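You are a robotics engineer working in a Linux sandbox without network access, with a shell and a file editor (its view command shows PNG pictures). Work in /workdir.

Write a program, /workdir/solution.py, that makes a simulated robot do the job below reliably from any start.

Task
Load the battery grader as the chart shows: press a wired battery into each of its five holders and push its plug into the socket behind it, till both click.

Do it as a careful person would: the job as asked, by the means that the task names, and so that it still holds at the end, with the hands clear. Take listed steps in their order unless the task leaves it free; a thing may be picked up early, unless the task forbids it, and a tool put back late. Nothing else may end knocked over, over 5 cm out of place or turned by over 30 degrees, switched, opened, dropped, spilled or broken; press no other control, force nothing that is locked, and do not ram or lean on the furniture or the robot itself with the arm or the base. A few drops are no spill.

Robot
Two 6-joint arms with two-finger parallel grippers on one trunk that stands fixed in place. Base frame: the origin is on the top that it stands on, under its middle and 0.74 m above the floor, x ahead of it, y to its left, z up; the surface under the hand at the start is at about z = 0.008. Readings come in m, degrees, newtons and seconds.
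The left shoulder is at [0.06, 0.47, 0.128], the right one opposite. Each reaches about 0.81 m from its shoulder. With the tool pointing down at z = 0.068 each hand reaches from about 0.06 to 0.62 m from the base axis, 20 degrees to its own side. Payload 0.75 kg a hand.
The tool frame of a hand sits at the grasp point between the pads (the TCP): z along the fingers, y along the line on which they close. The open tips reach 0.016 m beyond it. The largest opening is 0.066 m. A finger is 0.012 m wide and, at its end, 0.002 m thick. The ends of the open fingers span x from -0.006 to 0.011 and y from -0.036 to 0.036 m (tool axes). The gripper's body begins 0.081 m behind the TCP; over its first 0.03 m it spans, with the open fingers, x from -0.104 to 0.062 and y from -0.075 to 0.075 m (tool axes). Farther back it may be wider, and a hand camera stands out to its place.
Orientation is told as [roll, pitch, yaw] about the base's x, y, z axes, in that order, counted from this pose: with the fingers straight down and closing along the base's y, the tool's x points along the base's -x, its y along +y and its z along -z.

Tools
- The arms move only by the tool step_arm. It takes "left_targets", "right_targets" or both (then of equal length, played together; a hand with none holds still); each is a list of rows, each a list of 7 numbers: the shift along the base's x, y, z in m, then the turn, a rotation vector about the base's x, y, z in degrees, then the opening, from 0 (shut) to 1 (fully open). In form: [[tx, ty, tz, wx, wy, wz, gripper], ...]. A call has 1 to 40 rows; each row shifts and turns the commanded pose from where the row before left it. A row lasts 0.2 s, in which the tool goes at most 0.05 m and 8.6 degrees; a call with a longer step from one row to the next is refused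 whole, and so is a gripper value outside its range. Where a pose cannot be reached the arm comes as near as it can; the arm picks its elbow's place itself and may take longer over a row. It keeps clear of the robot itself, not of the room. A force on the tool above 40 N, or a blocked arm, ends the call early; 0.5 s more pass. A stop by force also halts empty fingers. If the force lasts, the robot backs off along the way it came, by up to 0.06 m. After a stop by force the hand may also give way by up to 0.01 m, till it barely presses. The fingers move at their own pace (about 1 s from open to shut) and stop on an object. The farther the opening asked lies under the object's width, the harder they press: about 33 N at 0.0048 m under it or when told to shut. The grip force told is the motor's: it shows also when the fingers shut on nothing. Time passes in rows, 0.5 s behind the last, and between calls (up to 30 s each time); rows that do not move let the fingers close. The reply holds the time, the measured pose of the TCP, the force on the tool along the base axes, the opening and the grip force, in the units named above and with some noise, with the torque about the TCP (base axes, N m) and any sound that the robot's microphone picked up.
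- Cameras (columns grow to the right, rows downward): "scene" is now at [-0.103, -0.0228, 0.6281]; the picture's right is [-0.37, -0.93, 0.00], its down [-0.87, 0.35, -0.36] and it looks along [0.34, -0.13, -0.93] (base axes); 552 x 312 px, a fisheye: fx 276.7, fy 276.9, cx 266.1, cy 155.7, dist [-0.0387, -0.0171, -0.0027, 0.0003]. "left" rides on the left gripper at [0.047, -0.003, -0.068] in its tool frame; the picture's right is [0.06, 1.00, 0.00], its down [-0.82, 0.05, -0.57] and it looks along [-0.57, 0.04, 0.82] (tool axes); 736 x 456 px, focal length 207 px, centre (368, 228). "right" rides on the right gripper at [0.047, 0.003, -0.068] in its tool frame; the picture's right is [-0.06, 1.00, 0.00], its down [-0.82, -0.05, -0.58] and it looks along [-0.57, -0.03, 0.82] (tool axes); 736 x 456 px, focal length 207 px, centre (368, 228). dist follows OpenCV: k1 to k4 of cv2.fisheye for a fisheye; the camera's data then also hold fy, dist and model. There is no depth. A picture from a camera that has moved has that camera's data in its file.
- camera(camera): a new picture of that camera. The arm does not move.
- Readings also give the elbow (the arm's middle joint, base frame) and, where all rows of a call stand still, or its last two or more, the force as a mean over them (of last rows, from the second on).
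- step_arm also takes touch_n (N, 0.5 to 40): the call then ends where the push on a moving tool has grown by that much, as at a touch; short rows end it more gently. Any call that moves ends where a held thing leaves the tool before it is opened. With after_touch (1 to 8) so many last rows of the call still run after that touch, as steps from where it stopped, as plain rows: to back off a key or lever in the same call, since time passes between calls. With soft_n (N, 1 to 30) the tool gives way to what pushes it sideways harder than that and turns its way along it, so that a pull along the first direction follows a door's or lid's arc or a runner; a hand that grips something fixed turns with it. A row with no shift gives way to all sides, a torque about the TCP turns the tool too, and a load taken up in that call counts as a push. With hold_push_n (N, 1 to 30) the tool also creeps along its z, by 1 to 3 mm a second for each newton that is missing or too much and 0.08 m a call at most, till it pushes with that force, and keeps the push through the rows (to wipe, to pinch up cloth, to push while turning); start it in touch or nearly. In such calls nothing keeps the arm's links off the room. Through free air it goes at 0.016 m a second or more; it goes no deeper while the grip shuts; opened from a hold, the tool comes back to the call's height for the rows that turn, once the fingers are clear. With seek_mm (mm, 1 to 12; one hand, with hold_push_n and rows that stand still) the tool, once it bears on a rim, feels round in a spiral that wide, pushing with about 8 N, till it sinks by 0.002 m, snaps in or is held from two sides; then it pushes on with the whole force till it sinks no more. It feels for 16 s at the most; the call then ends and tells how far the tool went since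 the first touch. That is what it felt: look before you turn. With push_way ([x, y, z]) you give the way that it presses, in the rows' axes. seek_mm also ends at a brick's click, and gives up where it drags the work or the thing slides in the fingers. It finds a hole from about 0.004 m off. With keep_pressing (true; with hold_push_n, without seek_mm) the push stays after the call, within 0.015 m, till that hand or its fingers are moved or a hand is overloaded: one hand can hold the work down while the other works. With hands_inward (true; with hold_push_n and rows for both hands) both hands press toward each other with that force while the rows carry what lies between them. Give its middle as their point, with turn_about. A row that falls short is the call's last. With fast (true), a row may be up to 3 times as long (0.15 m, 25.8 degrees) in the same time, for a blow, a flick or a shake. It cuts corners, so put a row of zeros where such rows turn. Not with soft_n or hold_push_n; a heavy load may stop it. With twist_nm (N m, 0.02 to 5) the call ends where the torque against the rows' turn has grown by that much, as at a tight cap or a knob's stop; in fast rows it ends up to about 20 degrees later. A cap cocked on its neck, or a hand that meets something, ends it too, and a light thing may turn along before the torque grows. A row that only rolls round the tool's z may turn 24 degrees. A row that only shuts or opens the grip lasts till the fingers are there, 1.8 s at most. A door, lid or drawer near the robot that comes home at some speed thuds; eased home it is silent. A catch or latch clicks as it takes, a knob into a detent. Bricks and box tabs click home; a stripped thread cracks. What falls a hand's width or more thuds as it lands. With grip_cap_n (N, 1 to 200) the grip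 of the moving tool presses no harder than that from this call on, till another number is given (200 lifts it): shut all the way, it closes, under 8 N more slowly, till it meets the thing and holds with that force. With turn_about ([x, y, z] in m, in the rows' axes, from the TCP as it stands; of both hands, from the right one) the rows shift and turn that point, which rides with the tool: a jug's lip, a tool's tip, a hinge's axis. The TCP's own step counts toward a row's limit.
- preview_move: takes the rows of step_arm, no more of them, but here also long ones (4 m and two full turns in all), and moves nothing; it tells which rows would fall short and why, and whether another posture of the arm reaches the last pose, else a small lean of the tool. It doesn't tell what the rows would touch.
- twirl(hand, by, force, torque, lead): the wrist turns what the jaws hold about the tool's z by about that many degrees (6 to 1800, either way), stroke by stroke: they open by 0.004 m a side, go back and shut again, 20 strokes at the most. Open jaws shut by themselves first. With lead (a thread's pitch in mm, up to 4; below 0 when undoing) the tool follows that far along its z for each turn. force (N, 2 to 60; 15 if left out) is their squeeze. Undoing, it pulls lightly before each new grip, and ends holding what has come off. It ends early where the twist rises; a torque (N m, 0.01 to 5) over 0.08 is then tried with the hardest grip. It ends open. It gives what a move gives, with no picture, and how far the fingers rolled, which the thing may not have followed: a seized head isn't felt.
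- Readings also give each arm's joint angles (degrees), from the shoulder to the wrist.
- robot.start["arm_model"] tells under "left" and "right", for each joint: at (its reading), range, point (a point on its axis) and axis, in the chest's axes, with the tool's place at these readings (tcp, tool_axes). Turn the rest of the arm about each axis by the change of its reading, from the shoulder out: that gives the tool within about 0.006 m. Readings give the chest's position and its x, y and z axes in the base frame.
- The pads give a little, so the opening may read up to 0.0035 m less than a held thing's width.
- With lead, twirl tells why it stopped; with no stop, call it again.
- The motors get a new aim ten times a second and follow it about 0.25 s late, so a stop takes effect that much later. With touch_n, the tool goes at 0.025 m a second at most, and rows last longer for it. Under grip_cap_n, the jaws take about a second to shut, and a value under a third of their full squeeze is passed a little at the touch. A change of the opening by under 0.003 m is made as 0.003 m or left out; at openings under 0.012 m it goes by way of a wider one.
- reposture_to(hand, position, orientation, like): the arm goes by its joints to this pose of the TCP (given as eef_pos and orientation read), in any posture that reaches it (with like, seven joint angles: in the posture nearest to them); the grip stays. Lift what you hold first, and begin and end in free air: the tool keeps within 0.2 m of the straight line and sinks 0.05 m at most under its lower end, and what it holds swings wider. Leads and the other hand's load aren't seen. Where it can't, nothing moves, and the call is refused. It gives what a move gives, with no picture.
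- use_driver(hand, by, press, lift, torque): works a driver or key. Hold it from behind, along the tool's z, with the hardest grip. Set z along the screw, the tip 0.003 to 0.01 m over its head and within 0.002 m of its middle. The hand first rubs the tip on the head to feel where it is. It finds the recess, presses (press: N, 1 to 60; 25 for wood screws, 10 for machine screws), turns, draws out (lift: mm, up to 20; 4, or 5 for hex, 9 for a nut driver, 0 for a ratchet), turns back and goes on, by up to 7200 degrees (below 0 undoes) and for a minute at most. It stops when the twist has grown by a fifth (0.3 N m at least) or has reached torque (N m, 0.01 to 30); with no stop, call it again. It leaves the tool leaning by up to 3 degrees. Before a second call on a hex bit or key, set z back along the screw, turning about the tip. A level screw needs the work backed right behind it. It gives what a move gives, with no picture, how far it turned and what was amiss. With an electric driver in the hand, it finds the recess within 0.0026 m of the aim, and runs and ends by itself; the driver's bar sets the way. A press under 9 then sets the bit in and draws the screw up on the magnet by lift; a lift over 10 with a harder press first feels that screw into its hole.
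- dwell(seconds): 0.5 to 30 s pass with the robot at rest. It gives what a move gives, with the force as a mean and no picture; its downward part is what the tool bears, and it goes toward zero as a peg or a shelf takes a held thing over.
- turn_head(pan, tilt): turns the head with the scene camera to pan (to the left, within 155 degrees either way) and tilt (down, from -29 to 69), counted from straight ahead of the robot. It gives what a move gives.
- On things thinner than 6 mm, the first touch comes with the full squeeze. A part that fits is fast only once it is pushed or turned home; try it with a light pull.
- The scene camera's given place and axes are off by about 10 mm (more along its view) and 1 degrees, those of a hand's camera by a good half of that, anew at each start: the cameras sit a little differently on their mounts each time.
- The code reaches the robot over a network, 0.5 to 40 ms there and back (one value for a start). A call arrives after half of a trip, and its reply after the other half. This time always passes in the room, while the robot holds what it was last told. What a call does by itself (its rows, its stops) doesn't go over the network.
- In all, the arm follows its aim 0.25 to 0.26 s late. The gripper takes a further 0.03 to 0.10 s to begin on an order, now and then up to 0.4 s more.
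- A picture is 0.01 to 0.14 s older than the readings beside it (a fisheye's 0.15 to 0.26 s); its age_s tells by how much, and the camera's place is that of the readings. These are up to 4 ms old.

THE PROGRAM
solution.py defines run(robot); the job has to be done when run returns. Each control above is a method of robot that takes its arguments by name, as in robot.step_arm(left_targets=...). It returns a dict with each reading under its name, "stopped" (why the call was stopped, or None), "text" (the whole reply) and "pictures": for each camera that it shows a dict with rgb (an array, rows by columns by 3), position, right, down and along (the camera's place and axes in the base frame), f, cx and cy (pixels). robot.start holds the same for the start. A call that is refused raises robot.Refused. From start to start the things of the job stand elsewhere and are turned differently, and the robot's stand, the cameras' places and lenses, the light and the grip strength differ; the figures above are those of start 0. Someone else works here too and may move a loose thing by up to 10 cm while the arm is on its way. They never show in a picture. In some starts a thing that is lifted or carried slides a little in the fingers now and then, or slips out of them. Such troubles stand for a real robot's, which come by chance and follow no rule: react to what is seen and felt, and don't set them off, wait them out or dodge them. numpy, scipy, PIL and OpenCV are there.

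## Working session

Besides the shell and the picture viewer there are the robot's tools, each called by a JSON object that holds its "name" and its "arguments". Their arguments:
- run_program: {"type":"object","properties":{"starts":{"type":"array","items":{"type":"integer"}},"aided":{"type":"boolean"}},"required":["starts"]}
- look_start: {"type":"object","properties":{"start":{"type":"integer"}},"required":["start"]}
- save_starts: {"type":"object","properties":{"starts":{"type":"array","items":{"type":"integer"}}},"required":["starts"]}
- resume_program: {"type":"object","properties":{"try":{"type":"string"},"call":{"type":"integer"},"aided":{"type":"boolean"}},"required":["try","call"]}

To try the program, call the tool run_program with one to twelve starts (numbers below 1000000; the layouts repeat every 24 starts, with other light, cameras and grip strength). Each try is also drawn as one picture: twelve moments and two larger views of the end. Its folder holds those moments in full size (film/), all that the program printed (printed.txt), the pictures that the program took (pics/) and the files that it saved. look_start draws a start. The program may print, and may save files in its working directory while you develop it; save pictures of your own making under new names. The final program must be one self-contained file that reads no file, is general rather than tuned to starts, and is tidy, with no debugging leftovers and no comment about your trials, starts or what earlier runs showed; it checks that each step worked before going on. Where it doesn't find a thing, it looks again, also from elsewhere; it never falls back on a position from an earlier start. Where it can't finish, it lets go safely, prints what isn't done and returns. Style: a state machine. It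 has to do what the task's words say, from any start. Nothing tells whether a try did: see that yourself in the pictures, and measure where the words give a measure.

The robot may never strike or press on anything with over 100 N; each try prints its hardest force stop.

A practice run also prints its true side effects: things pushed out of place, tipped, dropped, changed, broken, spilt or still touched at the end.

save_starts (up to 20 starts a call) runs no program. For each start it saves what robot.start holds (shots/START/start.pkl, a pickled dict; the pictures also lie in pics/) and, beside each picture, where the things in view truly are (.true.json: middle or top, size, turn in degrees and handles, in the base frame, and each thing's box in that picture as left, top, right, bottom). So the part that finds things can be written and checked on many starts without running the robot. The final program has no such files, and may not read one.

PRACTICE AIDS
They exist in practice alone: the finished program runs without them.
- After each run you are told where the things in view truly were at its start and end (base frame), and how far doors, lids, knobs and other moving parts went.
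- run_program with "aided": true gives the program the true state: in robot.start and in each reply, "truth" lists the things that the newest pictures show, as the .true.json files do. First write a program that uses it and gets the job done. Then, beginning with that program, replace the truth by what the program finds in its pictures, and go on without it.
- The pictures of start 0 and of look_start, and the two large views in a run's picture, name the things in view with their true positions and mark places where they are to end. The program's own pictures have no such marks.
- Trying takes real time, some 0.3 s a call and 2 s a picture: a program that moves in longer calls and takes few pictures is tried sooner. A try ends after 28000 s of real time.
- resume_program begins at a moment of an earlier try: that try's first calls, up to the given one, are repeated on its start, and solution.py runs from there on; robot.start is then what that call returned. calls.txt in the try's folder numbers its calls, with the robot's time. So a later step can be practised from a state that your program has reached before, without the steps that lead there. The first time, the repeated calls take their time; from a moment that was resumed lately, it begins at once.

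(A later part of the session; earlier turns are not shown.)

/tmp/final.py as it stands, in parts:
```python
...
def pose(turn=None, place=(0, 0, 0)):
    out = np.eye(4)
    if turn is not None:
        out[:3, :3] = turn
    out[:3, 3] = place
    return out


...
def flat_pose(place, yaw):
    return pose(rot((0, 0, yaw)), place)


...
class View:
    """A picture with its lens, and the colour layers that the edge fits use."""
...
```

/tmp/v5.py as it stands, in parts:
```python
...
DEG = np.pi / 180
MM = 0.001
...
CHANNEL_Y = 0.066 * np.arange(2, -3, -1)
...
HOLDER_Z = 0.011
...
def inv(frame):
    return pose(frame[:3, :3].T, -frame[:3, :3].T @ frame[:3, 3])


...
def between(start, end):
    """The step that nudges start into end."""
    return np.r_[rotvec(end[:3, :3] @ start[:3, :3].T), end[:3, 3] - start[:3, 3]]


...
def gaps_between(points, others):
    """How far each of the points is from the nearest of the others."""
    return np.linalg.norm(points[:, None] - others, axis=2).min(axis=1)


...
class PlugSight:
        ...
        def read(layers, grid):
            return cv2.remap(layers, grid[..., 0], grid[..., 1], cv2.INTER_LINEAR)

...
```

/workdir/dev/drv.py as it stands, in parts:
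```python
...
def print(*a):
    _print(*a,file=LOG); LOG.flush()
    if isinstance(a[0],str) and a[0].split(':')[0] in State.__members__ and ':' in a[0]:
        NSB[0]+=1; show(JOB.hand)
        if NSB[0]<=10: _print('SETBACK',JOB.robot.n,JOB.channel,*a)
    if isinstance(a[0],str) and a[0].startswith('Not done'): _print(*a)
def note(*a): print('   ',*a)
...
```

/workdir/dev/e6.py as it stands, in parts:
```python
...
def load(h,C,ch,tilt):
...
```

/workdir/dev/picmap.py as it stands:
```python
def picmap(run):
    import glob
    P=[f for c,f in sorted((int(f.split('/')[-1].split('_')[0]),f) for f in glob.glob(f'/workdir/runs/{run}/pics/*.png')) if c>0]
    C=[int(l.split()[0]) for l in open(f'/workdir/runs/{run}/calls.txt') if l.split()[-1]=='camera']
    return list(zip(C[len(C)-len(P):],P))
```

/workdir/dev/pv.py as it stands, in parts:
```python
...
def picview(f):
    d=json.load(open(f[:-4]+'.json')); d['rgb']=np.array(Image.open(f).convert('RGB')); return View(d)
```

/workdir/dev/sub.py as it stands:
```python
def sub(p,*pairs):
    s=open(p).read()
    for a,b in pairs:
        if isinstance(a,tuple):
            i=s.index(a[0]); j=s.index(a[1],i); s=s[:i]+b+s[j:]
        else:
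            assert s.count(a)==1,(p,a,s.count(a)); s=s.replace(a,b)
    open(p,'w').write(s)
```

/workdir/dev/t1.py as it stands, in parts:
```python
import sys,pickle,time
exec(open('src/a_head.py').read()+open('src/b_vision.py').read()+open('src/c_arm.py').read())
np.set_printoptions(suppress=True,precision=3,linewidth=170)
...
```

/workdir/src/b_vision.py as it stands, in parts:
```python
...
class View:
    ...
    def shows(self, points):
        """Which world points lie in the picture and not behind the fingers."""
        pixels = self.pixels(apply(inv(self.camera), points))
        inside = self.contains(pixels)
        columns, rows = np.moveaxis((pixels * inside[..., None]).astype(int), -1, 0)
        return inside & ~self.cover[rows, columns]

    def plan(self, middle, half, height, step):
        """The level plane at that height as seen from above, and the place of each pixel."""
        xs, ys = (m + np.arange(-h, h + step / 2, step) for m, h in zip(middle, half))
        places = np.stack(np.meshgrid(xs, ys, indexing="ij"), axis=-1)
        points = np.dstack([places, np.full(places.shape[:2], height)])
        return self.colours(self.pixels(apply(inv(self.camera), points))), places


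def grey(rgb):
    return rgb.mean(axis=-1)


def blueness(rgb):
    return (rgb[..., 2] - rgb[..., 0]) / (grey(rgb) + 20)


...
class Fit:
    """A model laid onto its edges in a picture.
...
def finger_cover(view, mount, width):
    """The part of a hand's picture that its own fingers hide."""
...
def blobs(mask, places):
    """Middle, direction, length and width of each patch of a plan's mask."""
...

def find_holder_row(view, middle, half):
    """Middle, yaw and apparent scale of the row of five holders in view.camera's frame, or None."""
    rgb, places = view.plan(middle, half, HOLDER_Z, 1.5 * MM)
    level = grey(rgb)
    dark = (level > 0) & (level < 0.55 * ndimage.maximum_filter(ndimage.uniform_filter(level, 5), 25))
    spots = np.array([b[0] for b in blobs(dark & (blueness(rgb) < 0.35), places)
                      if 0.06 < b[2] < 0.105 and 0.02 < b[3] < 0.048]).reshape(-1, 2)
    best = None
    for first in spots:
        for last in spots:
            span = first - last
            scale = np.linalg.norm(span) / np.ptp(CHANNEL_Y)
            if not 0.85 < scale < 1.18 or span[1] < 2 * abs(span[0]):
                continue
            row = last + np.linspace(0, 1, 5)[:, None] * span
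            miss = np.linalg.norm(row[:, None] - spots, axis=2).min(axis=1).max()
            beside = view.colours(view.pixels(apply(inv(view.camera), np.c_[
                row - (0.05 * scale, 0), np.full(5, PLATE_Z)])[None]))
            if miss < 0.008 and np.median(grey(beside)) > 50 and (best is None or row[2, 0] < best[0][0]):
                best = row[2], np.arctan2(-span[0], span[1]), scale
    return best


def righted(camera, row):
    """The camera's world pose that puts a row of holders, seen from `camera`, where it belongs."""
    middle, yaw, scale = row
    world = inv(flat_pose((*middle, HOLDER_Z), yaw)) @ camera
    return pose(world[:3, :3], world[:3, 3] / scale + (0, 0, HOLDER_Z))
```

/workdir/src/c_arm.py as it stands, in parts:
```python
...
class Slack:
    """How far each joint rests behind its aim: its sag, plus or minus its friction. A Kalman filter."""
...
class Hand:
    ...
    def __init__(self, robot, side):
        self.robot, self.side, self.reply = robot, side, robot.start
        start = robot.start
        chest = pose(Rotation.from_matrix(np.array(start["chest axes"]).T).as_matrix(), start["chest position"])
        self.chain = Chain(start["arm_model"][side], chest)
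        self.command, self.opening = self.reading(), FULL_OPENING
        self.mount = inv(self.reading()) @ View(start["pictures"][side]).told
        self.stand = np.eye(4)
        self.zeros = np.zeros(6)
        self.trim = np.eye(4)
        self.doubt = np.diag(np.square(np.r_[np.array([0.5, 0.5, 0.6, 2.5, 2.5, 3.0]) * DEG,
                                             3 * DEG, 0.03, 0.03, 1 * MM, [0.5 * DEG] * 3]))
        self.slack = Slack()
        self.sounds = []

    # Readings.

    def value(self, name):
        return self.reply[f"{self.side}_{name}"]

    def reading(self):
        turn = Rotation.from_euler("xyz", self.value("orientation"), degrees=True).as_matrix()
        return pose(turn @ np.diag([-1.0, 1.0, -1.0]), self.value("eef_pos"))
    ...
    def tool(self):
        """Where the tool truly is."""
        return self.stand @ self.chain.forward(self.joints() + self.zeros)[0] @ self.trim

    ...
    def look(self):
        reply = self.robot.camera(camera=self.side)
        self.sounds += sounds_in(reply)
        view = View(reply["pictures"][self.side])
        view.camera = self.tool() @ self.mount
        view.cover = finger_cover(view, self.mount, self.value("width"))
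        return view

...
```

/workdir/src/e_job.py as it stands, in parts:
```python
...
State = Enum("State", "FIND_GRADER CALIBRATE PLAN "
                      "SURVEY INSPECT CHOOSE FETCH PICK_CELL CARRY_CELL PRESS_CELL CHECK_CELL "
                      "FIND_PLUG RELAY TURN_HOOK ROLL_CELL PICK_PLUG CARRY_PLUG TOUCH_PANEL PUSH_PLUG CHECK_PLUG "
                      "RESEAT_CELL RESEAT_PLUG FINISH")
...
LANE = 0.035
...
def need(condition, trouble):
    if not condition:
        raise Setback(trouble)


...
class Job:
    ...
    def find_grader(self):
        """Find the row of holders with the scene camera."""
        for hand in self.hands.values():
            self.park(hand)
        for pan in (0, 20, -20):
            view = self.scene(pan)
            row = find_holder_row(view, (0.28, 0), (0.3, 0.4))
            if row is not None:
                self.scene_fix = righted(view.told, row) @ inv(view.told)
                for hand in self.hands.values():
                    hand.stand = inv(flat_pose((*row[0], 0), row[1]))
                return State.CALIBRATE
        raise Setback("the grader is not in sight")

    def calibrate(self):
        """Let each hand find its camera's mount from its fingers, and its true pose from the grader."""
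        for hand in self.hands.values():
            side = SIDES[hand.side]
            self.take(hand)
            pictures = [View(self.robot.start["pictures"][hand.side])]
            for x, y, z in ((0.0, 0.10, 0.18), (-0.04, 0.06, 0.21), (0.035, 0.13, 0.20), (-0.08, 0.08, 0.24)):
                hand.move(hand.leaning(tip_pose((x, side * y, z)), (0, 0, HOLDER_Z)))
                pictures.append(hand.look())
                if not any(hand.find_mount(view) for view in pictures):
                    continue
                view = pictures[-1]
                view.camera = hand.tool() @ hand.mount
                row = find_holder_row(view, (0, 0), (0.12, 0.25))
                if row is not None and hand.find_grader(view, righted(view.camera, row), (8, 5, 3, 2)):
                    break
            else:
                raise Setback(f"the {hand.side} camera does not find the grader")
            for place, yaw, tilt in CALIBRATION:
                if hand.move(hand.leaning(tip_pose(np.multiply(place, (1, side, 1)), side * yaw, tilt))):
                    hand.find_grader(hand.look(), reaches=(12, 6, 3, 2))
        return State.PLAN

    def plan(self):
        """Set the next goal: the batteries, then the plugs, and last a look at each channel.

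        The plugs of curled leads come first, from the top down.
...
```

View /tmp/m.png

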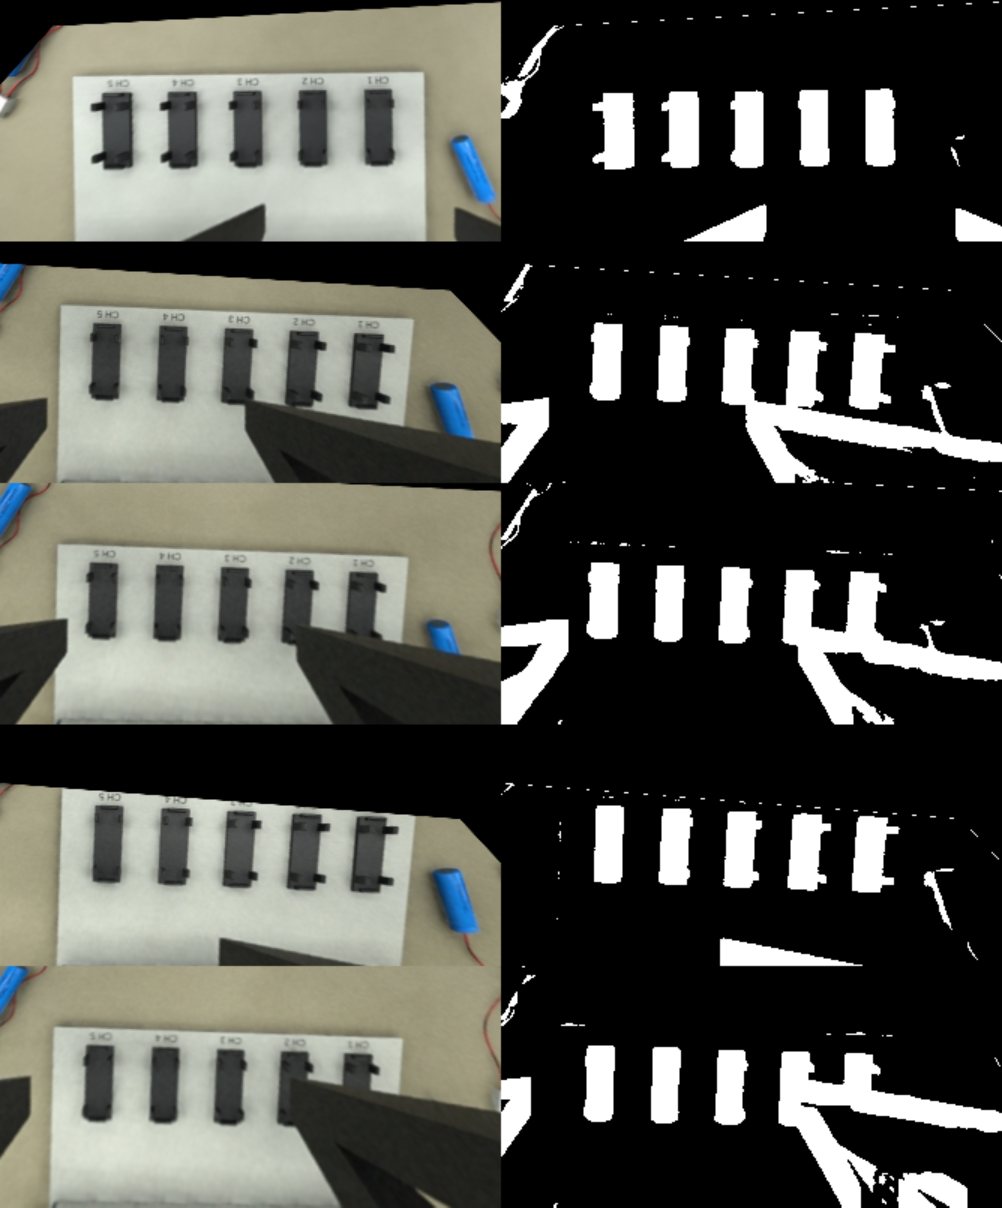

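```bash
cd /workdir && cp -r src bak/src_v6 && python3 - <<'E'
exec(open("dev/sub.py").read())
s=open('src/b_vision.py').read()
old=s[s.index('def find_holder_row'):s.index('def righted')]
open('/tmp/old_row.py','w').write(old.replace('def find_holder_row','def old_row'))
new='''def find_holder_row(view, middle, half):
    """Middle, yaw and apparent scale of the row of five holders in view.camera's frame, or None.

    A holder shows as a solid dark patch, and the row counts only if there is no other like it.
    """
    rgb, places = view.plan(middle, half, HOLDER_Z, 1.5 * MM)
    level = grey(rgb)
    dark = (level < 0.55 * ndimage.maximum_filter(ndimage.uniform_filter(level, 5), 25)) & (blueness(rgb) < 0.35)
    solid = ndimage.binary_opening(dark & view.shows(np.insert(places, 2, HOLDER_Z, axis=2)), np.ones((7, 7)))
    spots = np.array([spot for spot, _, length, width in blobs(solid, places)
                      if 0.06 < length < 0.105 and 0.02 < width < 0.048])
    rows = []
    for first, last in product(spots, repeat=2):
        span = first - last
        scale = np.linalg.norm(span) / np.ptp(CHANNEL_Y)
        row = np.linspace(last, first, 5)
        if 0.85 < scale < 1.18 and span[1] > 2 * abs(span[0]) and gaps_between(row, spots).max() < 0.008:
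            rows.append((row[2], np.arctan2(-span[0], span[1]), scale))
    return rows[0] if len(rows) == 1 else None


'''
sub('src/b_vision.py',(old,new))
E
cat > /tmp/t_row.py <<'E'
import sys
exec(open('/workdir/dev/cal.py').read()); exec(open('/tmp/old_row.py').read())
C=pickle.load(open('/tmp/calc0.pkl','rb'))+pickle.load(open('/tmp/calc1.pkl','rb'))
T=Counter(); first=set(); counts=[]
for r,side,f,ok,cam,mount,stand in sorted(C,key=lambda c:c[:3]):
    v=picview(f); v.camera=cam; v.cover=finger_cover(v,mount,0.066)
    o,n=old_row(v,(0,0),(0.12,0.25)),find_holder_row(v,(0,0),(0.12,0.25))
    T[(r,side) in first,o is not None,n is not None]+=1; first.add((r,side))
    cams=[]
    for row in (o,n):
        if row is not None:
            c=righted(cam,row); fit=Fit(v,grader_outline,c,np.eye(4),np.r_[[4*DEG]*3,[12*MM]*3],(8,5,3,2),c[:3,3]); cams.append((inv(fit.pose)@c,fit.count))
    if n is not None: counts.append(cams[-1][1])
    if n is None or abs(n[0][1])>0.033 or not ok or cams[-1][1]<110 or len(cams)==2 and np.linalg.norm(between(cams[0][0],cams[1][0])[3:])>0.002:
        print(r,f[-13:],ok,o and o[0].round(3),n and n[0].round(3),[c[1] for c in cams],len(cams)==2 and (between(cams[0][0],cams[1][0])[3:]/MM).round(1))
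print(T,np.percentile(counts,[0,5,50,100]))
T=Counter()
for r in sorted({c[0] for c in C}):
    v=picview([f for c,f in picmap(r) if 'scene' in f][0])
    o,n=old_row(v,(0.28,0),(0.3,0.4)),find_holder_row(v,(0.28,0),(0.3,0.4))
    T[n is not None]+=1
    if n is None or np.abs(n[0]-o[0]).max()>0.0012 or abs(n[2]-o[2])>0.006: print('scene',r,o,n)
print(T)
E
python3 /tmp/t_row.py
```

```text
078_start73 /007_left.png True [0.011 0.039] [0.011 0.04 ] [184, 184] [ 0. -0.  0.]
079_start4801 /007_left.png True None [0.021 0.034] [179] False
079_start4801 /009_left.png True None None [] False
079_start4801 /012_left.png True [0.02  0.045] [0.02  0.046] [142, 144] [-0.2 -0.  -0. ]
080_start4807 /007_left.png True [-0.001 -0.043] [-0.001 -0.042] [127, 127] [ 0.1 -0.   0. ]
080_start4808 022_right.png True None None [] False
080_start4810 /007_left.png True [0.002 0.035] [0.002 0.036] [185, 185] [-0. -0. -0.]
081_start4817 /009_left.png True None None [] False
082_start4822 026_right.png True None None [] False
083_start4819 /007_left.png True None None [] False
083_start4819 /009_left.png True None None [] False
084_start720013 022_right.png True None None [] False
085_start720020 /009_left.png True None None [] False
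085_start720024 /009_left.png True None None [] False
085_start720025 /007_left.png True [-0.008  0.033] [-0.007  0.034] [141, 141] [ 0. -0.  0.]
086_start720032 022_right.png True None None [] False
086_start720034 022_right.png True None None [] False
092_start360007 /010_left.png True None None [] False
095_start360019 /007_left.png True None None [] False
095_start360019 /010_left.png True None None [] False
095_start360022 /007_left.png True [-0.011 -0.037] [-0.011 -0.036] [141, 141] [ 0.1 -0.   0. ]
098_start480001 /007_left.png True [0.002 0.039] [0.002 0.039] [151, 151] [-0.2 -0.   0. ]
108_start480025 /007_left.png True [0.005 0.041] [0.005 0.042] [152, 151] [ 0.1  0.1 -0. ]
108_start480037 /010_left.png True None None [] False
108_start480037 026_right.png True None None [] False
108_start480049 /007_left.png True [0.013 0.033] [0.012 0.033] [181, 181] [-0.  0. -0.]
108_start480061 022_right.png True None None [] False
109_start600001 /007_left.png True [0.026 0.033] [0.026 0.034] [178, 178] [0. 0. 0.]
109_start600001 022_right.png True None None [] False
109_start600004 022_right.png True None None [] False
109_start600006 022_right.png True None None [] False
109_start600006 027_right.png True None None [] False
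109_start600007 /007_left.png True [ 0.004 -0.036] [ 0.004 -0.035] [157, 156] [-0.1  0.  -0. ]
111_start600017 /010_left.png True None None [] False
111_start600017 026_right.png True None None [] False
111_start600018 026_right.png True None None [] False
111_start600020 /010_left.png True None None [] False
Counter({(False, True, True): 250, (True, True, True): 29, (False, False, True): 28, (True, False, False): 23, (True, False, True): 9, (False, False, False): 2}) [112.   125.75 169.   210.  ]
Counter({True: 140})
```

```bash
cd /workdir && python3 - <<'E'
exec(open("dev/sub.py").read())
sub('src/c_arm.py',
('''        self.stand = np.eye(4)
        self.zeros = np.zeros(6)
        self.trim = np.eye(4)
        self.doubt = np.diag(np.square(np.r_[np.array([0.5, 0.5, 0.6, 2.5, 2.5, 3.0]) * DEG,
                                             3 * DEG, 0.03, 0.03, 1 * MM, [0.5 * DEG] * 3]))
        self.slack = Slack()
        self.sounds = []
''','''        self.slack = Slack()
        self.sounds = []
        self.start_filter(np.eye(4))

    def start_filter(self, stand):
        """Begin the estimate anew, from this guess of the robot's world pose."""
        self.stand, self.zeros, self.trim = stand, np.zeros(6), np.eye(4)
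        self.doubt = np.diag(np.square(np.r_[np.array([0.5, 0.5, 0.6, 2.5, 2.5, 3.0]) * DEG,
                                             3 * DEG, 0.03, 0.03, 1 * MM, [0.5 * DEG] * 3]))
'''),
('''        view = View(reply["pictures"][self.side])
        view.camera = self.tool() @ self.mount
''','''        return self.placed(View(reply["pictures"][self.side]))

    def placed(self, view):
        """A picture from the present pose, with its camera's place and with what the fingers hide."""
        view.camera = self.tool() @ self.mount
'''))
sub('src/e_job.py',
('''                    hand.stand = inv(flat_pose((*row[0], 0), row[1]))
''','''                    hand.start_filter(inv(flat_pose((*row[0], 0), row[1])))
'''),
('''                view = pictures[-1]
                view.camera = hand.tool() @ hand.mount
''','''                view = hand.placed(pictures[-1])
'''),
('''                    hand.find_grader(hand.look(), reaches=(12, 6, 3, 2))
        return State.PLAN
''','''                    hand.find_grader(hand.look(), reaches=(12, 6, 3, 2))
        apart = np.ptp([inv(hand.stand)[1, 3] for hand in self.hands.values()])
        note("apart", apart)
        need(apart < LANE, "the hands do not agree on where the grader is")
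        return State.PLAN
'''))
E
python3 dev/final.py && cp solution.py bak/final_v7.py && diff bak/final_v6.py solution.py
```

```text
once: ['calibrate', 'carry_cell', 'carry_plug', 'check_cell', 'check_plug', 'choose', 'fetch', 'find_plug', 'finish', 'inspect', 'pick_cell', 'pick_plug', 'press_cell', 'push_plug', 'reseat_cell', 'reseat_plug', 'roll_cell', 'touch_panel', 'turn_hook']
undefined: set()
attributes never read: set()
2120 lines; over 120: 0 over 130: 0 max 120
454c454,457
<     """Middle, yaw and apparent scale of the row of five holders in view.camera's frame, or None."""
---
>     """Middle, yaw and apparent scale of the row of five holders in view.camera's frame, or None.
> 
>     A holder shows as a solid dark patch, and the row counts only if there is no other like it.
>     """
457,473c460,471
<     dark = (level > 0) & (level < 0.55 * ndimage.maximum_filter(ndimage.uniform_filter(level, 5), 25))
<     spots = np.array([b[0] for b in blobs(dark & (blueness(rgb) < 0.35), places)
<                       if 0.06 < b[2] < 0.105 and 0.02 < b[3] < 0.048]).reshape(-1, 2)
<     best = None
<     for first in spots:
<         for last in spots:
<             span = first - last
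<             scale = np.linalg.norm(span) / np.ptp(CHANNEL_Y)
<             if not 0.85 < scale < 1.18 or span[1] < 2 * abs(span[0]):
<                 continue
<             row = last + np.linspace(0, 1, 5)[:, None] * span
<             miss = np.linalg.norm(row[:, None] - spots, axis=2).min(axis=1).max()
<             beside = view.colours(view.pixels(apply(inv(view.camera), np.c_[
<                 row - (0.05 * scale, 0), np.full(5, PLATE_Z)])[None]))
<             if miss < 0.008 and np.median(grey(beside)) > 50 and (best is None or row[2, 0] < best[0][0]):
<                 best = row[2], np.arctan2(-span[0], span[1]), scale
<     return best
---
>     dark = (level < 0.55 * ndimage.maximum_filter(ndimage.uniform_filter(level, 5), 25)) & (blueness(rgb) < 0.35)
>     solid = ndimage.binary_opening(dark & view.shows(np.insert(places, 2, HOLDER_Z, axis=2)), np.ones((7, 7)))
>     spots = np.array([spot for spot, _, length, width in blobs(solid, places)
>                       if 0.06 < length < 0.105 and 0.02 < width < 0.048])
>     rows = []
>     for first, last in product(spots, repeat=2):
>         span = first - last
>         scale = np.linalg.norm(span) / np.ptp(CHANNEL_Y)
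>         row = np.linspace(last, first, 5)
>         if 0.85 < scale < 1.18 and span[1] > 2 * abs(span[0]) and gaps_between(row, spots).max() < 0.008:
>             rows.append((row[2], np.arctan2(-span[0], span[1]), scale))
>     return rows[0] if len(rows) == 1 else None
895,899d892
<         self.stand = np.eye(4)
<         self.zeros = np.zeros(6)
<         self.trim = np.eye(4)
<         self.doubt = np.diag(np.square(np.r_[np.array([0.5, 0.5, 0.6, 2.5, 2.5, 3.0]) * DEG,
<                                              3 * DEG, 0.03, 0.03, 1 * MM, [0.5 * DEG] * 3]))
901a895,901
>         self.start_filter(np.eye(4))
> 
>     def start_filter(self, stand):
>         """Begin the estimate anew, from this guess of the robot's world pose."""
>         self.stand, self.zeros, self.trim = stand, np.zeros(6), np.eye(4)
>         self.doubt = np.diag(np.square(np.r_[np.array([0.5, 0.5, 0.6, 2.5, 2.5, 3.0]) * DEG,
>                                              3 * DEG, 0.03, 0.03, 1 * MM, [0.5 * DEG] * 3]))
957c957,960
<         view = View(reply["pictures"][self.side])
---
>         return self.placed(View(reply["pictures"][self.side]))
> 
>     def placed(self, view):
>         """A picture from the present pose, with its camera's place and with what the fingers hide."""
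1557c1560
<                     hand.stand = inv(flat_pose((*row[0], 0), row[1]))
---
>                     hand.start_filter(inv(flat_pose((*row[0], 0), row[1])))
1572,1573c1575
<                 view = pictures[-1]
<                 view.camera = hand.tool() @ hand.mount
---
>                 view = hand.placed(pictures[-1])
1581a1584,1585
>         apart = np.ptp([inv(hand.stand)[1, 3] for hand in self.hands.values()])
>         need(apart < LANE, "the hands do not agree on where the grader is")
```

{"name": "run_program", "arguments": {"starts": [600020,600030,600044,600025,600036,600037,600038,600040]}}

```text
start 600020: the program ran to its end; ended at 835 s after 783 calls; force stops 0; side effects: none; picture: runs/113_start600020/film.png
truly, at the start (base frame, m): red battery lead middle [0.405, 0.294, 0.003]; wired battery middle [0.306, 0.309, 0.009], turned -103.0 degrees; white lead plug middle [0.481, 0.27, 0.004], turned -103.0 degrees; red battery lead middle [0.202, 0.114, 0.003]; wired battery middle [0.102, 0.12, 0.009], turned -88.0 degrees; white lead plug middle [0.281, 0.126, 0.004], turned -88.0 degrees; red battery lead middle [0.298, 0.242, 0.003]; wired battery middle [0.23, 0.239, 0.009], turned -120.0 degrees; white lead plug middle [0.36, 0.238, 0.004], turned -86.0 degrees; red battery lead middle [0.348, -0.39, 0.003]; wired battery middle [0.251, -0.367, 0.009], turned -98.0 degrees; white lead plug middle [0.428, -0.392, 0.004], turned -98.0 degrees; red battery lead middle [0.28, -0.382, 0.008]; wired battery middle [0.186, -0.386, 0.009], turned -122.0 degrees; white lead plug middle [0.359, -0.357, 0.004], turned -89.0 degrees; loading chart middle [0.614, -0.073, 0.133], turned -89.0 degrees
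truly, at the end (base frame, m): red battery lead middle [0.352, 0.002, 0.02]; wired battery middle [0.279, -0.014, 0.021], turned -90.0 degrees; white lead plug middle [0.4, -0.014, 0.034], turned -90.0 degrees; red battery lead middle [0.355, -0.096, 0.021]; wired battery middle [0.281, -0.08, 0.021], turned -90.0 degrees; white lead plug middle [0.4, -0.08, 0.034], turned -90.0 degrees; red battery lead middle [0.35, 0.071, 0.027]; wired battery middle [0.28, 0.052, 0.021], turned -90.0 degrees; white lead plug middle [0.4, 0.052, 0.034], turned -90.0 degrees; red battery lead middle [0.352, -0.164, 0.024]; wired battery middle [0.281, -0.146, 0.021], turned -90.0 degrees; white lead plug middle [0.4, -0.146, 0.034], turned -91.0 degrees; red battery lead middle [0.35, -0.199, 0.024]; wired battery middle [0.279, -0.212, 0.021], turned -90.0 degrees; white lead plug middle [0.4, -0.212, 0.034], turned -90.0 degrees; lanyard box middle [0.65, 0.66, 0.038], turned -92.0 degrees

start 600030: the program ran to its end; ended at 853 s after 850 calls; force stops 0; side effects: none; picture: runs/113_start600030/film.png
truly, at the start (base frame, m): red battery lead middle [0.283, 0.477, 0.003]; wired battery middle [0.195, 0.524, 0.009], turned -122.0 degrees; white lead plug middle [0.346, 0.428, 0.004], turned -122.0 degrees; red battery lead middle [0.26, 0.355, 0.003]; wired battery middle [0.161, 0.365, 0.009], turned -90.0 degrees; white lead plug middle [0.34, 0.364, 0.004], turned -90.0 degrees; red battery lead middle [0.462, 0.345, 0.003]; wired battery middle [0.373, 0.297, 0.009], turned -66.0 degrees; white lead plug middle [0.538, 0.369, 0.004], turned -66.0 degrees; red battery lead middle [0.238, -0.143, 0.003]; wired battery middle [0.151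, -0.096, 0.009], turned -121.0 degrees; white lead plug middle [0.306, -0.187, 0.004], turned -121.0 degrees; red battery lead middle [0.328, -0.214, 0.005]; wired battery middle [0.243, -0.16, 0.009], turned -122.0 degrees; white lead plug middle [0.396, -0.254, 0.004], turned -122.0 degrees; loading chart middle [0.668, 0.041, 0.133], turned -91.0 degrees
truly, at the end (base frame, m): red battery lead middle [0.4, 0.22, 0.026]; wired battery middle [0.329, 0.202, 0.021], turned -90.0 degrees; white lead plug middle [0.45, 0.202, 0.034], turned -90.0 degrees; red battery lead middle [0.403, 0.119, 0.02]; wired battery middle [0.329, 0.136, 0.021], turned -90.0 degrees; white lead plug middle [0.45, 0.136, 0.034], turned -90.0 degrees; red battery lead middle [0.4, 0.087, 0.022]; wired battery middle [0.329, 0.07, 0.021], turned -90.0 degrees; white lead plug middle [0.45, 0.07, 0.034], turned -90.0 degrees; red battery lead middle [0.401, -0.001, 0.02]; wired battery middle [0.33, 0.004, 0.021], turned -90.0 degrees; white lead plug middle [0.45, 0.004, 0.034], turned -90.0 degrees; red battery lead middle [0.397, -0.067, 0.033]; wired battery middle [0.329, -0.062, 0.021], turned -90.0 degrees; white lead plug middle [0.45, -0.062, 0.034], turned -90.0 degrees
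PICK_CELL: the way to the battery is blocked

start 600044: the program ran to its end; ended at 795 s after 774 calls; force stops 0; side effects: none; picture: runs/113_start600044/film.png
truly, at the start (base frame, m): red battery lead middle [0.405, 0.294, 0.003]; wired battery middle [0.306, 0.309, 0.009], turned -103.0 degrees; white lead plug middle [0.481, 0.27, 0.004], turned -103.0 degrees; red battery lead middle [0.202, 0.114, 0.003]; wired battery middle [0.102, 0.12, 0.009], turned -88.0 degrees; white lead plug middle [0.281, 0.126, 0.004], turned -88.0 degrees; red battery lead middle [0.298, 0.242, 0.003]; wired battery middle [0.23, 0.239, 0.009], turned -120.0 degrees; white lead plug middle [0.36, 0.238, 0.004], turned -86.0 degrees; red battery lead middle [0.348, -0.39, 0.003]; wired battery middle [0.251, -0.367, 0.009], turned -98.0 degrees; white lead plug middle [0.428, -0.392, 0.004], turned -98.0 degrees; red battery lead middle [0.28, -0.382, 0.008]; wired battery middle [0.186, -0.386, 0.009], turned -122.0 degrees; white lead plug middle [0.359, -0.357, 0.004], turned -89.0 degrees; loading chart middle [0.614, -0.073, 0.133], turned -89.0 degrees
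truly, at the end (base frame, m): red battery lead middle [0.352, 0.002, 0.021]; wired battery middle [0.28, -0.014, 0.021], turned -90.0 degrees; white lead plug middle [0.4, -0.014, 0.034], turned -90.0 degrees; red battery lead middle [0.354, -0.095, 0.021]; wired battery middle [0.28, -0.08, 0.021], turned -90.0 degrees; white lead plug middle [0.399, -0.08, 0.034], turned -90.0 degrees; red battery lead middle [0.35, 0.071, 0.026]; wired battery middle [0.279, 0.052, 0.021], turned -90.0 degrees; white lead plug middle [0.4, 0.052, 0.034], turned -90.0 degrees; red battery lead middle [0.351, -0.164, 0.023]; wired battery middle [0.28, -0.146, 0.021], turned -90.0 degrees; white lead plug middle [0.4, -0.146, 0.034], turned -90.0 degrees; red battery lead middle [0.349, -0.201, 0.023]; wired battery middle [0.28, -0.212, 0.021], turned -90.0 degrees; white lead plug middle [0.4, -0.212, 0.034], turned -90.0 degrees; lanyard box middle [0.65, 0.66, 0.038], turned -92.0 degrees

start 600025: the program ran to its end; ended at 942 s after 874 calls; force stops 0; side effects: none; picture: runs/113_start600025/film.png
truly, at the start (base frame, m): red battery lead middle [0.389, 0.429, 0.003]; wired battery middle [0.289, 0.429, 0.009], turned -94.0 degrees; white lead plug middle [0.468, 0.416, 0.004], turned -94.0 degrees; red battery lead middle [0.316, 0.286, 0.003]; wired battery middle [0.22, 0.314, 0.009], turned -101.0 degrees; white lead plug middle [0.396, 0.279, 0.004], turned -101.0 degrees; red battery lead middle [0.411, 0.225, 0.003]; wired battery middle [0.312, 0.21, 0.009], turned -86.0 degrees; white lead plug middle [0.491, 0.223, 0.004], turned -86.0 degrees; red battery lead middle [0.284, -0.231, 0.008]; wired battery middle [0.274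, -0.221, 0.009], turned 53.0 degrees; white lead plug middle [0.359, -0.251, 0.004], turned -95.0 degrees; red battery lead middle [0.306, -0.394, 0.003]; wired battery middle [0.22, -0.444, 0.009], turned -65.0 degrees; white lead plug middle [0.382, -0.368, 0.004], turned -65.0 degrees; loading chart middle [0.656, -0.015, 0.133], turned -89.0 degrees
truly, at the end (base frame, m): red battery lead middle [0.402, 0.118, 0.021]; wired battery middle [0.33, 0.102, 0.021], turned -90.0 degrees; white lead plug middle [0.45, 0.102, 0.034], turned -90.0 degrees; red battery lead middle [0.405, 0.021, 0.021]; wired battery middle [0.331, 0.036, 0.021], turned -90.0 degrees; white lead plug middle [0.45, 0.036, 0.034], turned -90.0 degrees; red battery lead middle [0.402, -0.013, 0.022]; wired battery middle [0.331, -0.03, 0.021], turned -90.0 degrees; white lead plug middle [0.45, -0.03, 0.034], turned -90.0 degrees; red battery lead middle [0.4, -0.155, 0.021]; wired battery middle [0.33, -0.162, 0.021], turned -90.0 degrees; white lead plug middle [0.45, -0.162, 0.034], turned -90.0 degrees; red battery lead middle [0.405, -0.081, 0.021]; wired battery middle [0.33, -0.096, 0.021], turned -90.0 degrees; white lead plug middle [0.45, -0.096, 0.034], turned -90.0 degrees
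PRESS_CELL: the battery did not click into its holder

start 600036: the program ran to its end; ended at 965 s after 915 calls; force stops 0; side effects: none; picture: runs/113_start600036/film.png
truly, at the start (base frame, m): red battery lead middle [0.242, 0.383, 0.003]; wired battery middle [0.15, 0.343, 0.009], turned -70.0 degrees; white lead plug middle [0.319, 0.404, 0.004], turned -70.0 degrees; red battery lead middle [0.366, 0.315, 0.003]; wired battery middle [0.267, 0.325, 0.009], turned -90.0 degrees; white lead plug middle [0.446, 0.324, 0.004], turned -90.0 degrees; red battery lead middle [0.417, 0.21, 0.003]; wired battery middle [0.318, 0.196, 0.009], turned -86.0 degrees; white lead plug middle [0.497, 0.207, 0.004], turned -86.0 degrees; red battery lead middle [0.286, -0.234, 0.004]; wired battery middle [0.274, -0.222, 0.01], turned 45.0 degrees; white lead plug middle [0.356, -0.257, 0.004], turned -63.0 degrees; red battery lead middle [0.294, -0.392, 0.003]; wired battery middle [0.205, -0.438, 0.009], turned -68.0 degrees; white lead plug middle [0.371, -0.371, 0.004], turned -68.0 degrees; loading chart middle [0.66, -0.034, 0.133], turned -90.0 degrees
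truly, at the end (base frame, m): red battery lead middle [0.402, 0.118, 0.021]; wired battery middle [0.33, 0.102, 0.021], turned -90.0 degrees; white lead plug middle [0.45, 0.102, 0.034], turned -89.0 degrees; red battery lead middle [0.405, 0.021, 0.021]; wired battery middle [0.33, 0.036, 0.021], turned -90.0 degrees; white lead plug middle [0.45, 0.036, 0.034], turned -90.0 degrees; red battery lead middle [0.402, -0.013, 0.022]; wired battery middle [0.331, -0.03, 0.021], turned -90.0 degrees; white lead plug middle [0.45, -0.03, 0.034], turned -90.0 degrees; red battery lead middle [0.393, -0.166, 0.038]; wired battery middle [0.33, -0.162, 0.021], turned 90.0 degrees; white lead plug middle [0.45, -0.162, 0.034], turned -90.0 degrees; red battery lead middle [0.405, -0.082, 0.021]; wired battery middle [0.33, -0.096, 0.021], turned -90.0 degrees; white lead plug middle [0.45, -0.096, 0.034], turned -90.0 degrees

start 600037: the program ran to its end; ended at 1169 s after 1053 calls; force stops 0; side effects: none; picture: runs/113_start600037/film.png
truly, at the start (base frame, m): red battery lead middle [0.325, 0.328, 0.003]; wired battery middle [0.227, 0.312, 0.009], turned -85.0 degrees; white lead plug middle [0.405, 0.328, 0.004], turned -85.0 degrees; red battery lead middle [0.262, 0.194, 0.004]; wired battery middle [0.258, 0.171, 0.009], turned 101.0 degrees; white lead plug middle [0.3, 0.233, 0.005], turned -83.0 degrees; red battery lead middle [0.246, 0.161, 0.021]; wired battery middle [0.185, 0.209, 0.009], turned -148.0 degrees; white lead plug middle [0.308, 0.154, 0.005], turned -113.0 degrees; red battery lead middle [0.251, -0.311, 0.003]; wired battery middle [0.153, -0.287, 0.009], turned -99.0 degrees; white lead plug middle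 [0.331, -0.314, 0.004], turned -99.0 degrees; red battery lead middle [0.302, -0.426, 0.003]; wired battery middle [0.213, -0.472, 0.009], turned -67.0 degrees; white lead plug middle [0.379, -0.403, 0.004], turned -67.0 degrees; loading chart middle [0.604, -0.106, 0.133], turned -90.0 degrees
truly, at the end (base frame, m): red battery lead middle [0.353, -0.064, 0.025]; wired battery middle [0.28, -0.08, 0.021], turned -90.0 degrees; white lead plug middle [0.4, -0.08, 0.034], turned -90.0 degrees; red battery lead middle [0.346, -0.035, 0.026]; wired battery middle [0.28, -0.014, 0.021], turned -90.0 degrees; white lead plug middle [0.4, -0.014, 0.034], turned -90.0 degrees; red battery lead middle [0.345, 0.054, 0.04]; wired battery middle [0.28, 0.052, 0.021], turned -90.0 degrees; white lead plug middle [0.4, 0.052, 0.034], turned -90.0 degrees; red battery lead middle [0.351, -0.164, 0.022]; wired battery middle [0.28, -0.146, 0.021], turned -90.0 degrees; white lead plug middle [0.4, -0.146, 0.034], turned -90.0 degrees; red battery lead middle [0.355, -0.197, 0.021]; wired battery middle [0.28, -0.212, 0.021], turned -90.0 degrees; white lead plug middle [0.4, -0.212, 0.034], turned -90.0 degrees
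PRESS_CELL: the battery did not click into its holder
CHECK_PLUG: the plug is not seen in its socket

start 600038: the program ran to its end; ended at 831 s after 782 calls; force stops 0; side effects: none; picture: runs/113_start600038/film.png
truly, at the start (base frame, m): red battery lead middle [0.306, 0.42, 0.003]; wired battery middle [0.229, 0.389, 0.009], turned -75.0 degrees; white lead plug middle [0.36, 0.391, 0.004], turned -119.0 degrees; red battery lead middle [0.206, 0.241, 0.003]; wired battery middle [0.108, 0.261, 0.009], turned -96.0 degrees; white lead plug middle [0.286, 0.242, 0.005], turned -97.0 degrees; red battery lead middle [0.304, 0.235, 0.005]; wired battery middle [0.229, 0.239, 0.011], turned -102.0 degrees; white lead plug middle [0.36, 0.237, 0.004], turned -69.0 degrees; red battery lead middle [0.301, -0.339, 0.003]; wired battery middle [0.215, -0.288, 0.009], turned -115.0 degrees; white lead plug middle [0.377, -0.365, 0.004], turned -115.0 degrees; red battery lead middle [0.291, -0.452, 0.003]; wired battery middle [0.204, -0.503, 0.009], turned -65.0 degrees; white lead plug middle [0.366, -0.426, 0.004], turned -65.0 degrees; loading chart middle [0.601, -0.125, 0.133], turned -90.0 degrees
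truly, at the end (base frame, m): red battery lead middle [0.35, 0.005, 0.025]; wired battery middle [0.28, -0.014, 0.021], turned -90.0 degrees; white lead plug middle [0.4, -0.014, 0.034], turned -90.0 degrees; red battery lead middle [0.353, -0.096, 0.021]; wired battery middle [0.279, -0.08, 0.021], turned -90.0 degrees; white lead plug middle [0.4, -0.08, 0.034], turned -90.0 degrees; red battery lead middle [0.352, 0.062, 0.023]; wired battery middle [0.28, 0.052, 0.021], turned -90.0 degrees; white lead plug middle [0.4, 0.052, 0.034], turned -90.0 degrees; red battery lead middle [0.351, -0.164, 0.022]; wired battery middle [0.28, -0.146, 0.021], turned -90.0 degrees; white lead plug middle [0.4, -0.146, 0.034], turned -90.0 degrees; red battery lead middle [0.354, -0.197, 0.021]; wired battery middle [0.279, -0.212, 0.021], turned -90.0 degrees; white lead plug middle [0.4, -0.212, 0.034], turned -90.0 degrees

start 600040: the program ran to its end; ended at 927 s after 893 calls; force stops 0; side effects: none; picture: runs/113_start600040/film.png
truly, at the start (base frame, m): red battery lead middle [0.248, 0.295, 0.003]; wired battery middle [0.153, 0.265, 0.009], turned -76.0 degrees; white lead plug middle [0.327, 0.308, 0.004], turned -76.0 degrees; red battery lead middle [0.454, 0.193, 0.003]; wired battery middle [0.372, 0.251, 0.009], turned -120.0 degrees; white lead plug middle [0.528, 0.161, 0.004], turned -120.0 degrees; red battery lead middle [0.284, 0.21, 0.006]; wired battery middle [0.235, 0.209, 0.009], turned 10.0 degrees; white lead plug middle [0.35, 0.161, 0.004], turned -116.0 degrees; red battery lead middle [0.331, -0.328, 0.003]; wired battery middle [0.231, -0.318, 0.009], turned -91.0 degrees; white lead plug middle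 [0.411, -0.32, 0.004], turned -91.0 degrees; red battery lead middle [0.332, -0.438, 0.003]; wired battery middle [0.232, -0.445, 0.009], turned -91.0 degrees; white lead plug middle [0.412, -0.449, 0.004], turned -91.0 degrees; loading chart middle [0.653, -0.101, 0.133], turned -90.0 degrees
truly, at the end (base frame, m): red battery lead middle [0.402, 0.002, 0.021]; wired battery middle [0.33, -0.014, 0.021], turned -90.0 degrees; white lead plug middle [0.45, -0.014, 0.034], turned -90.0 degrees; red battery lead middle [0.404, -0.096, 0.021]; wired battery middle [0.331, -0.08, 0.022], turned -90.0 degrees; white lead plug middle [0.45, -0.08, 0.034], turned -90.0 degrees; red battery lead middle [0.392, 0.064, 0.04]; wired battery middle [0.331, 0.052, 0.021], turned -89.0 degrees; white lead plug middle [0.45, 0.052, 0.034], turned 90.0 degrees; red battery lead middle [0.4, -0.164, 0.022]; wired battery middle [0.329, -0.146, 0.021], turned -90.0 degrees; white lead plug middle [0.45, -0.146, 0.034], turned -90.0 degrees; red battery lead middle [0.404, -0.197, 0.021]; wired battery middle [0.329, -0.212, 0.021], turned -90.0 degrees; white lead plug middle [0.45, -0.212, 0.034], turned -90.0 degrees
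PICK_CELL: the fingers do not get around it
```

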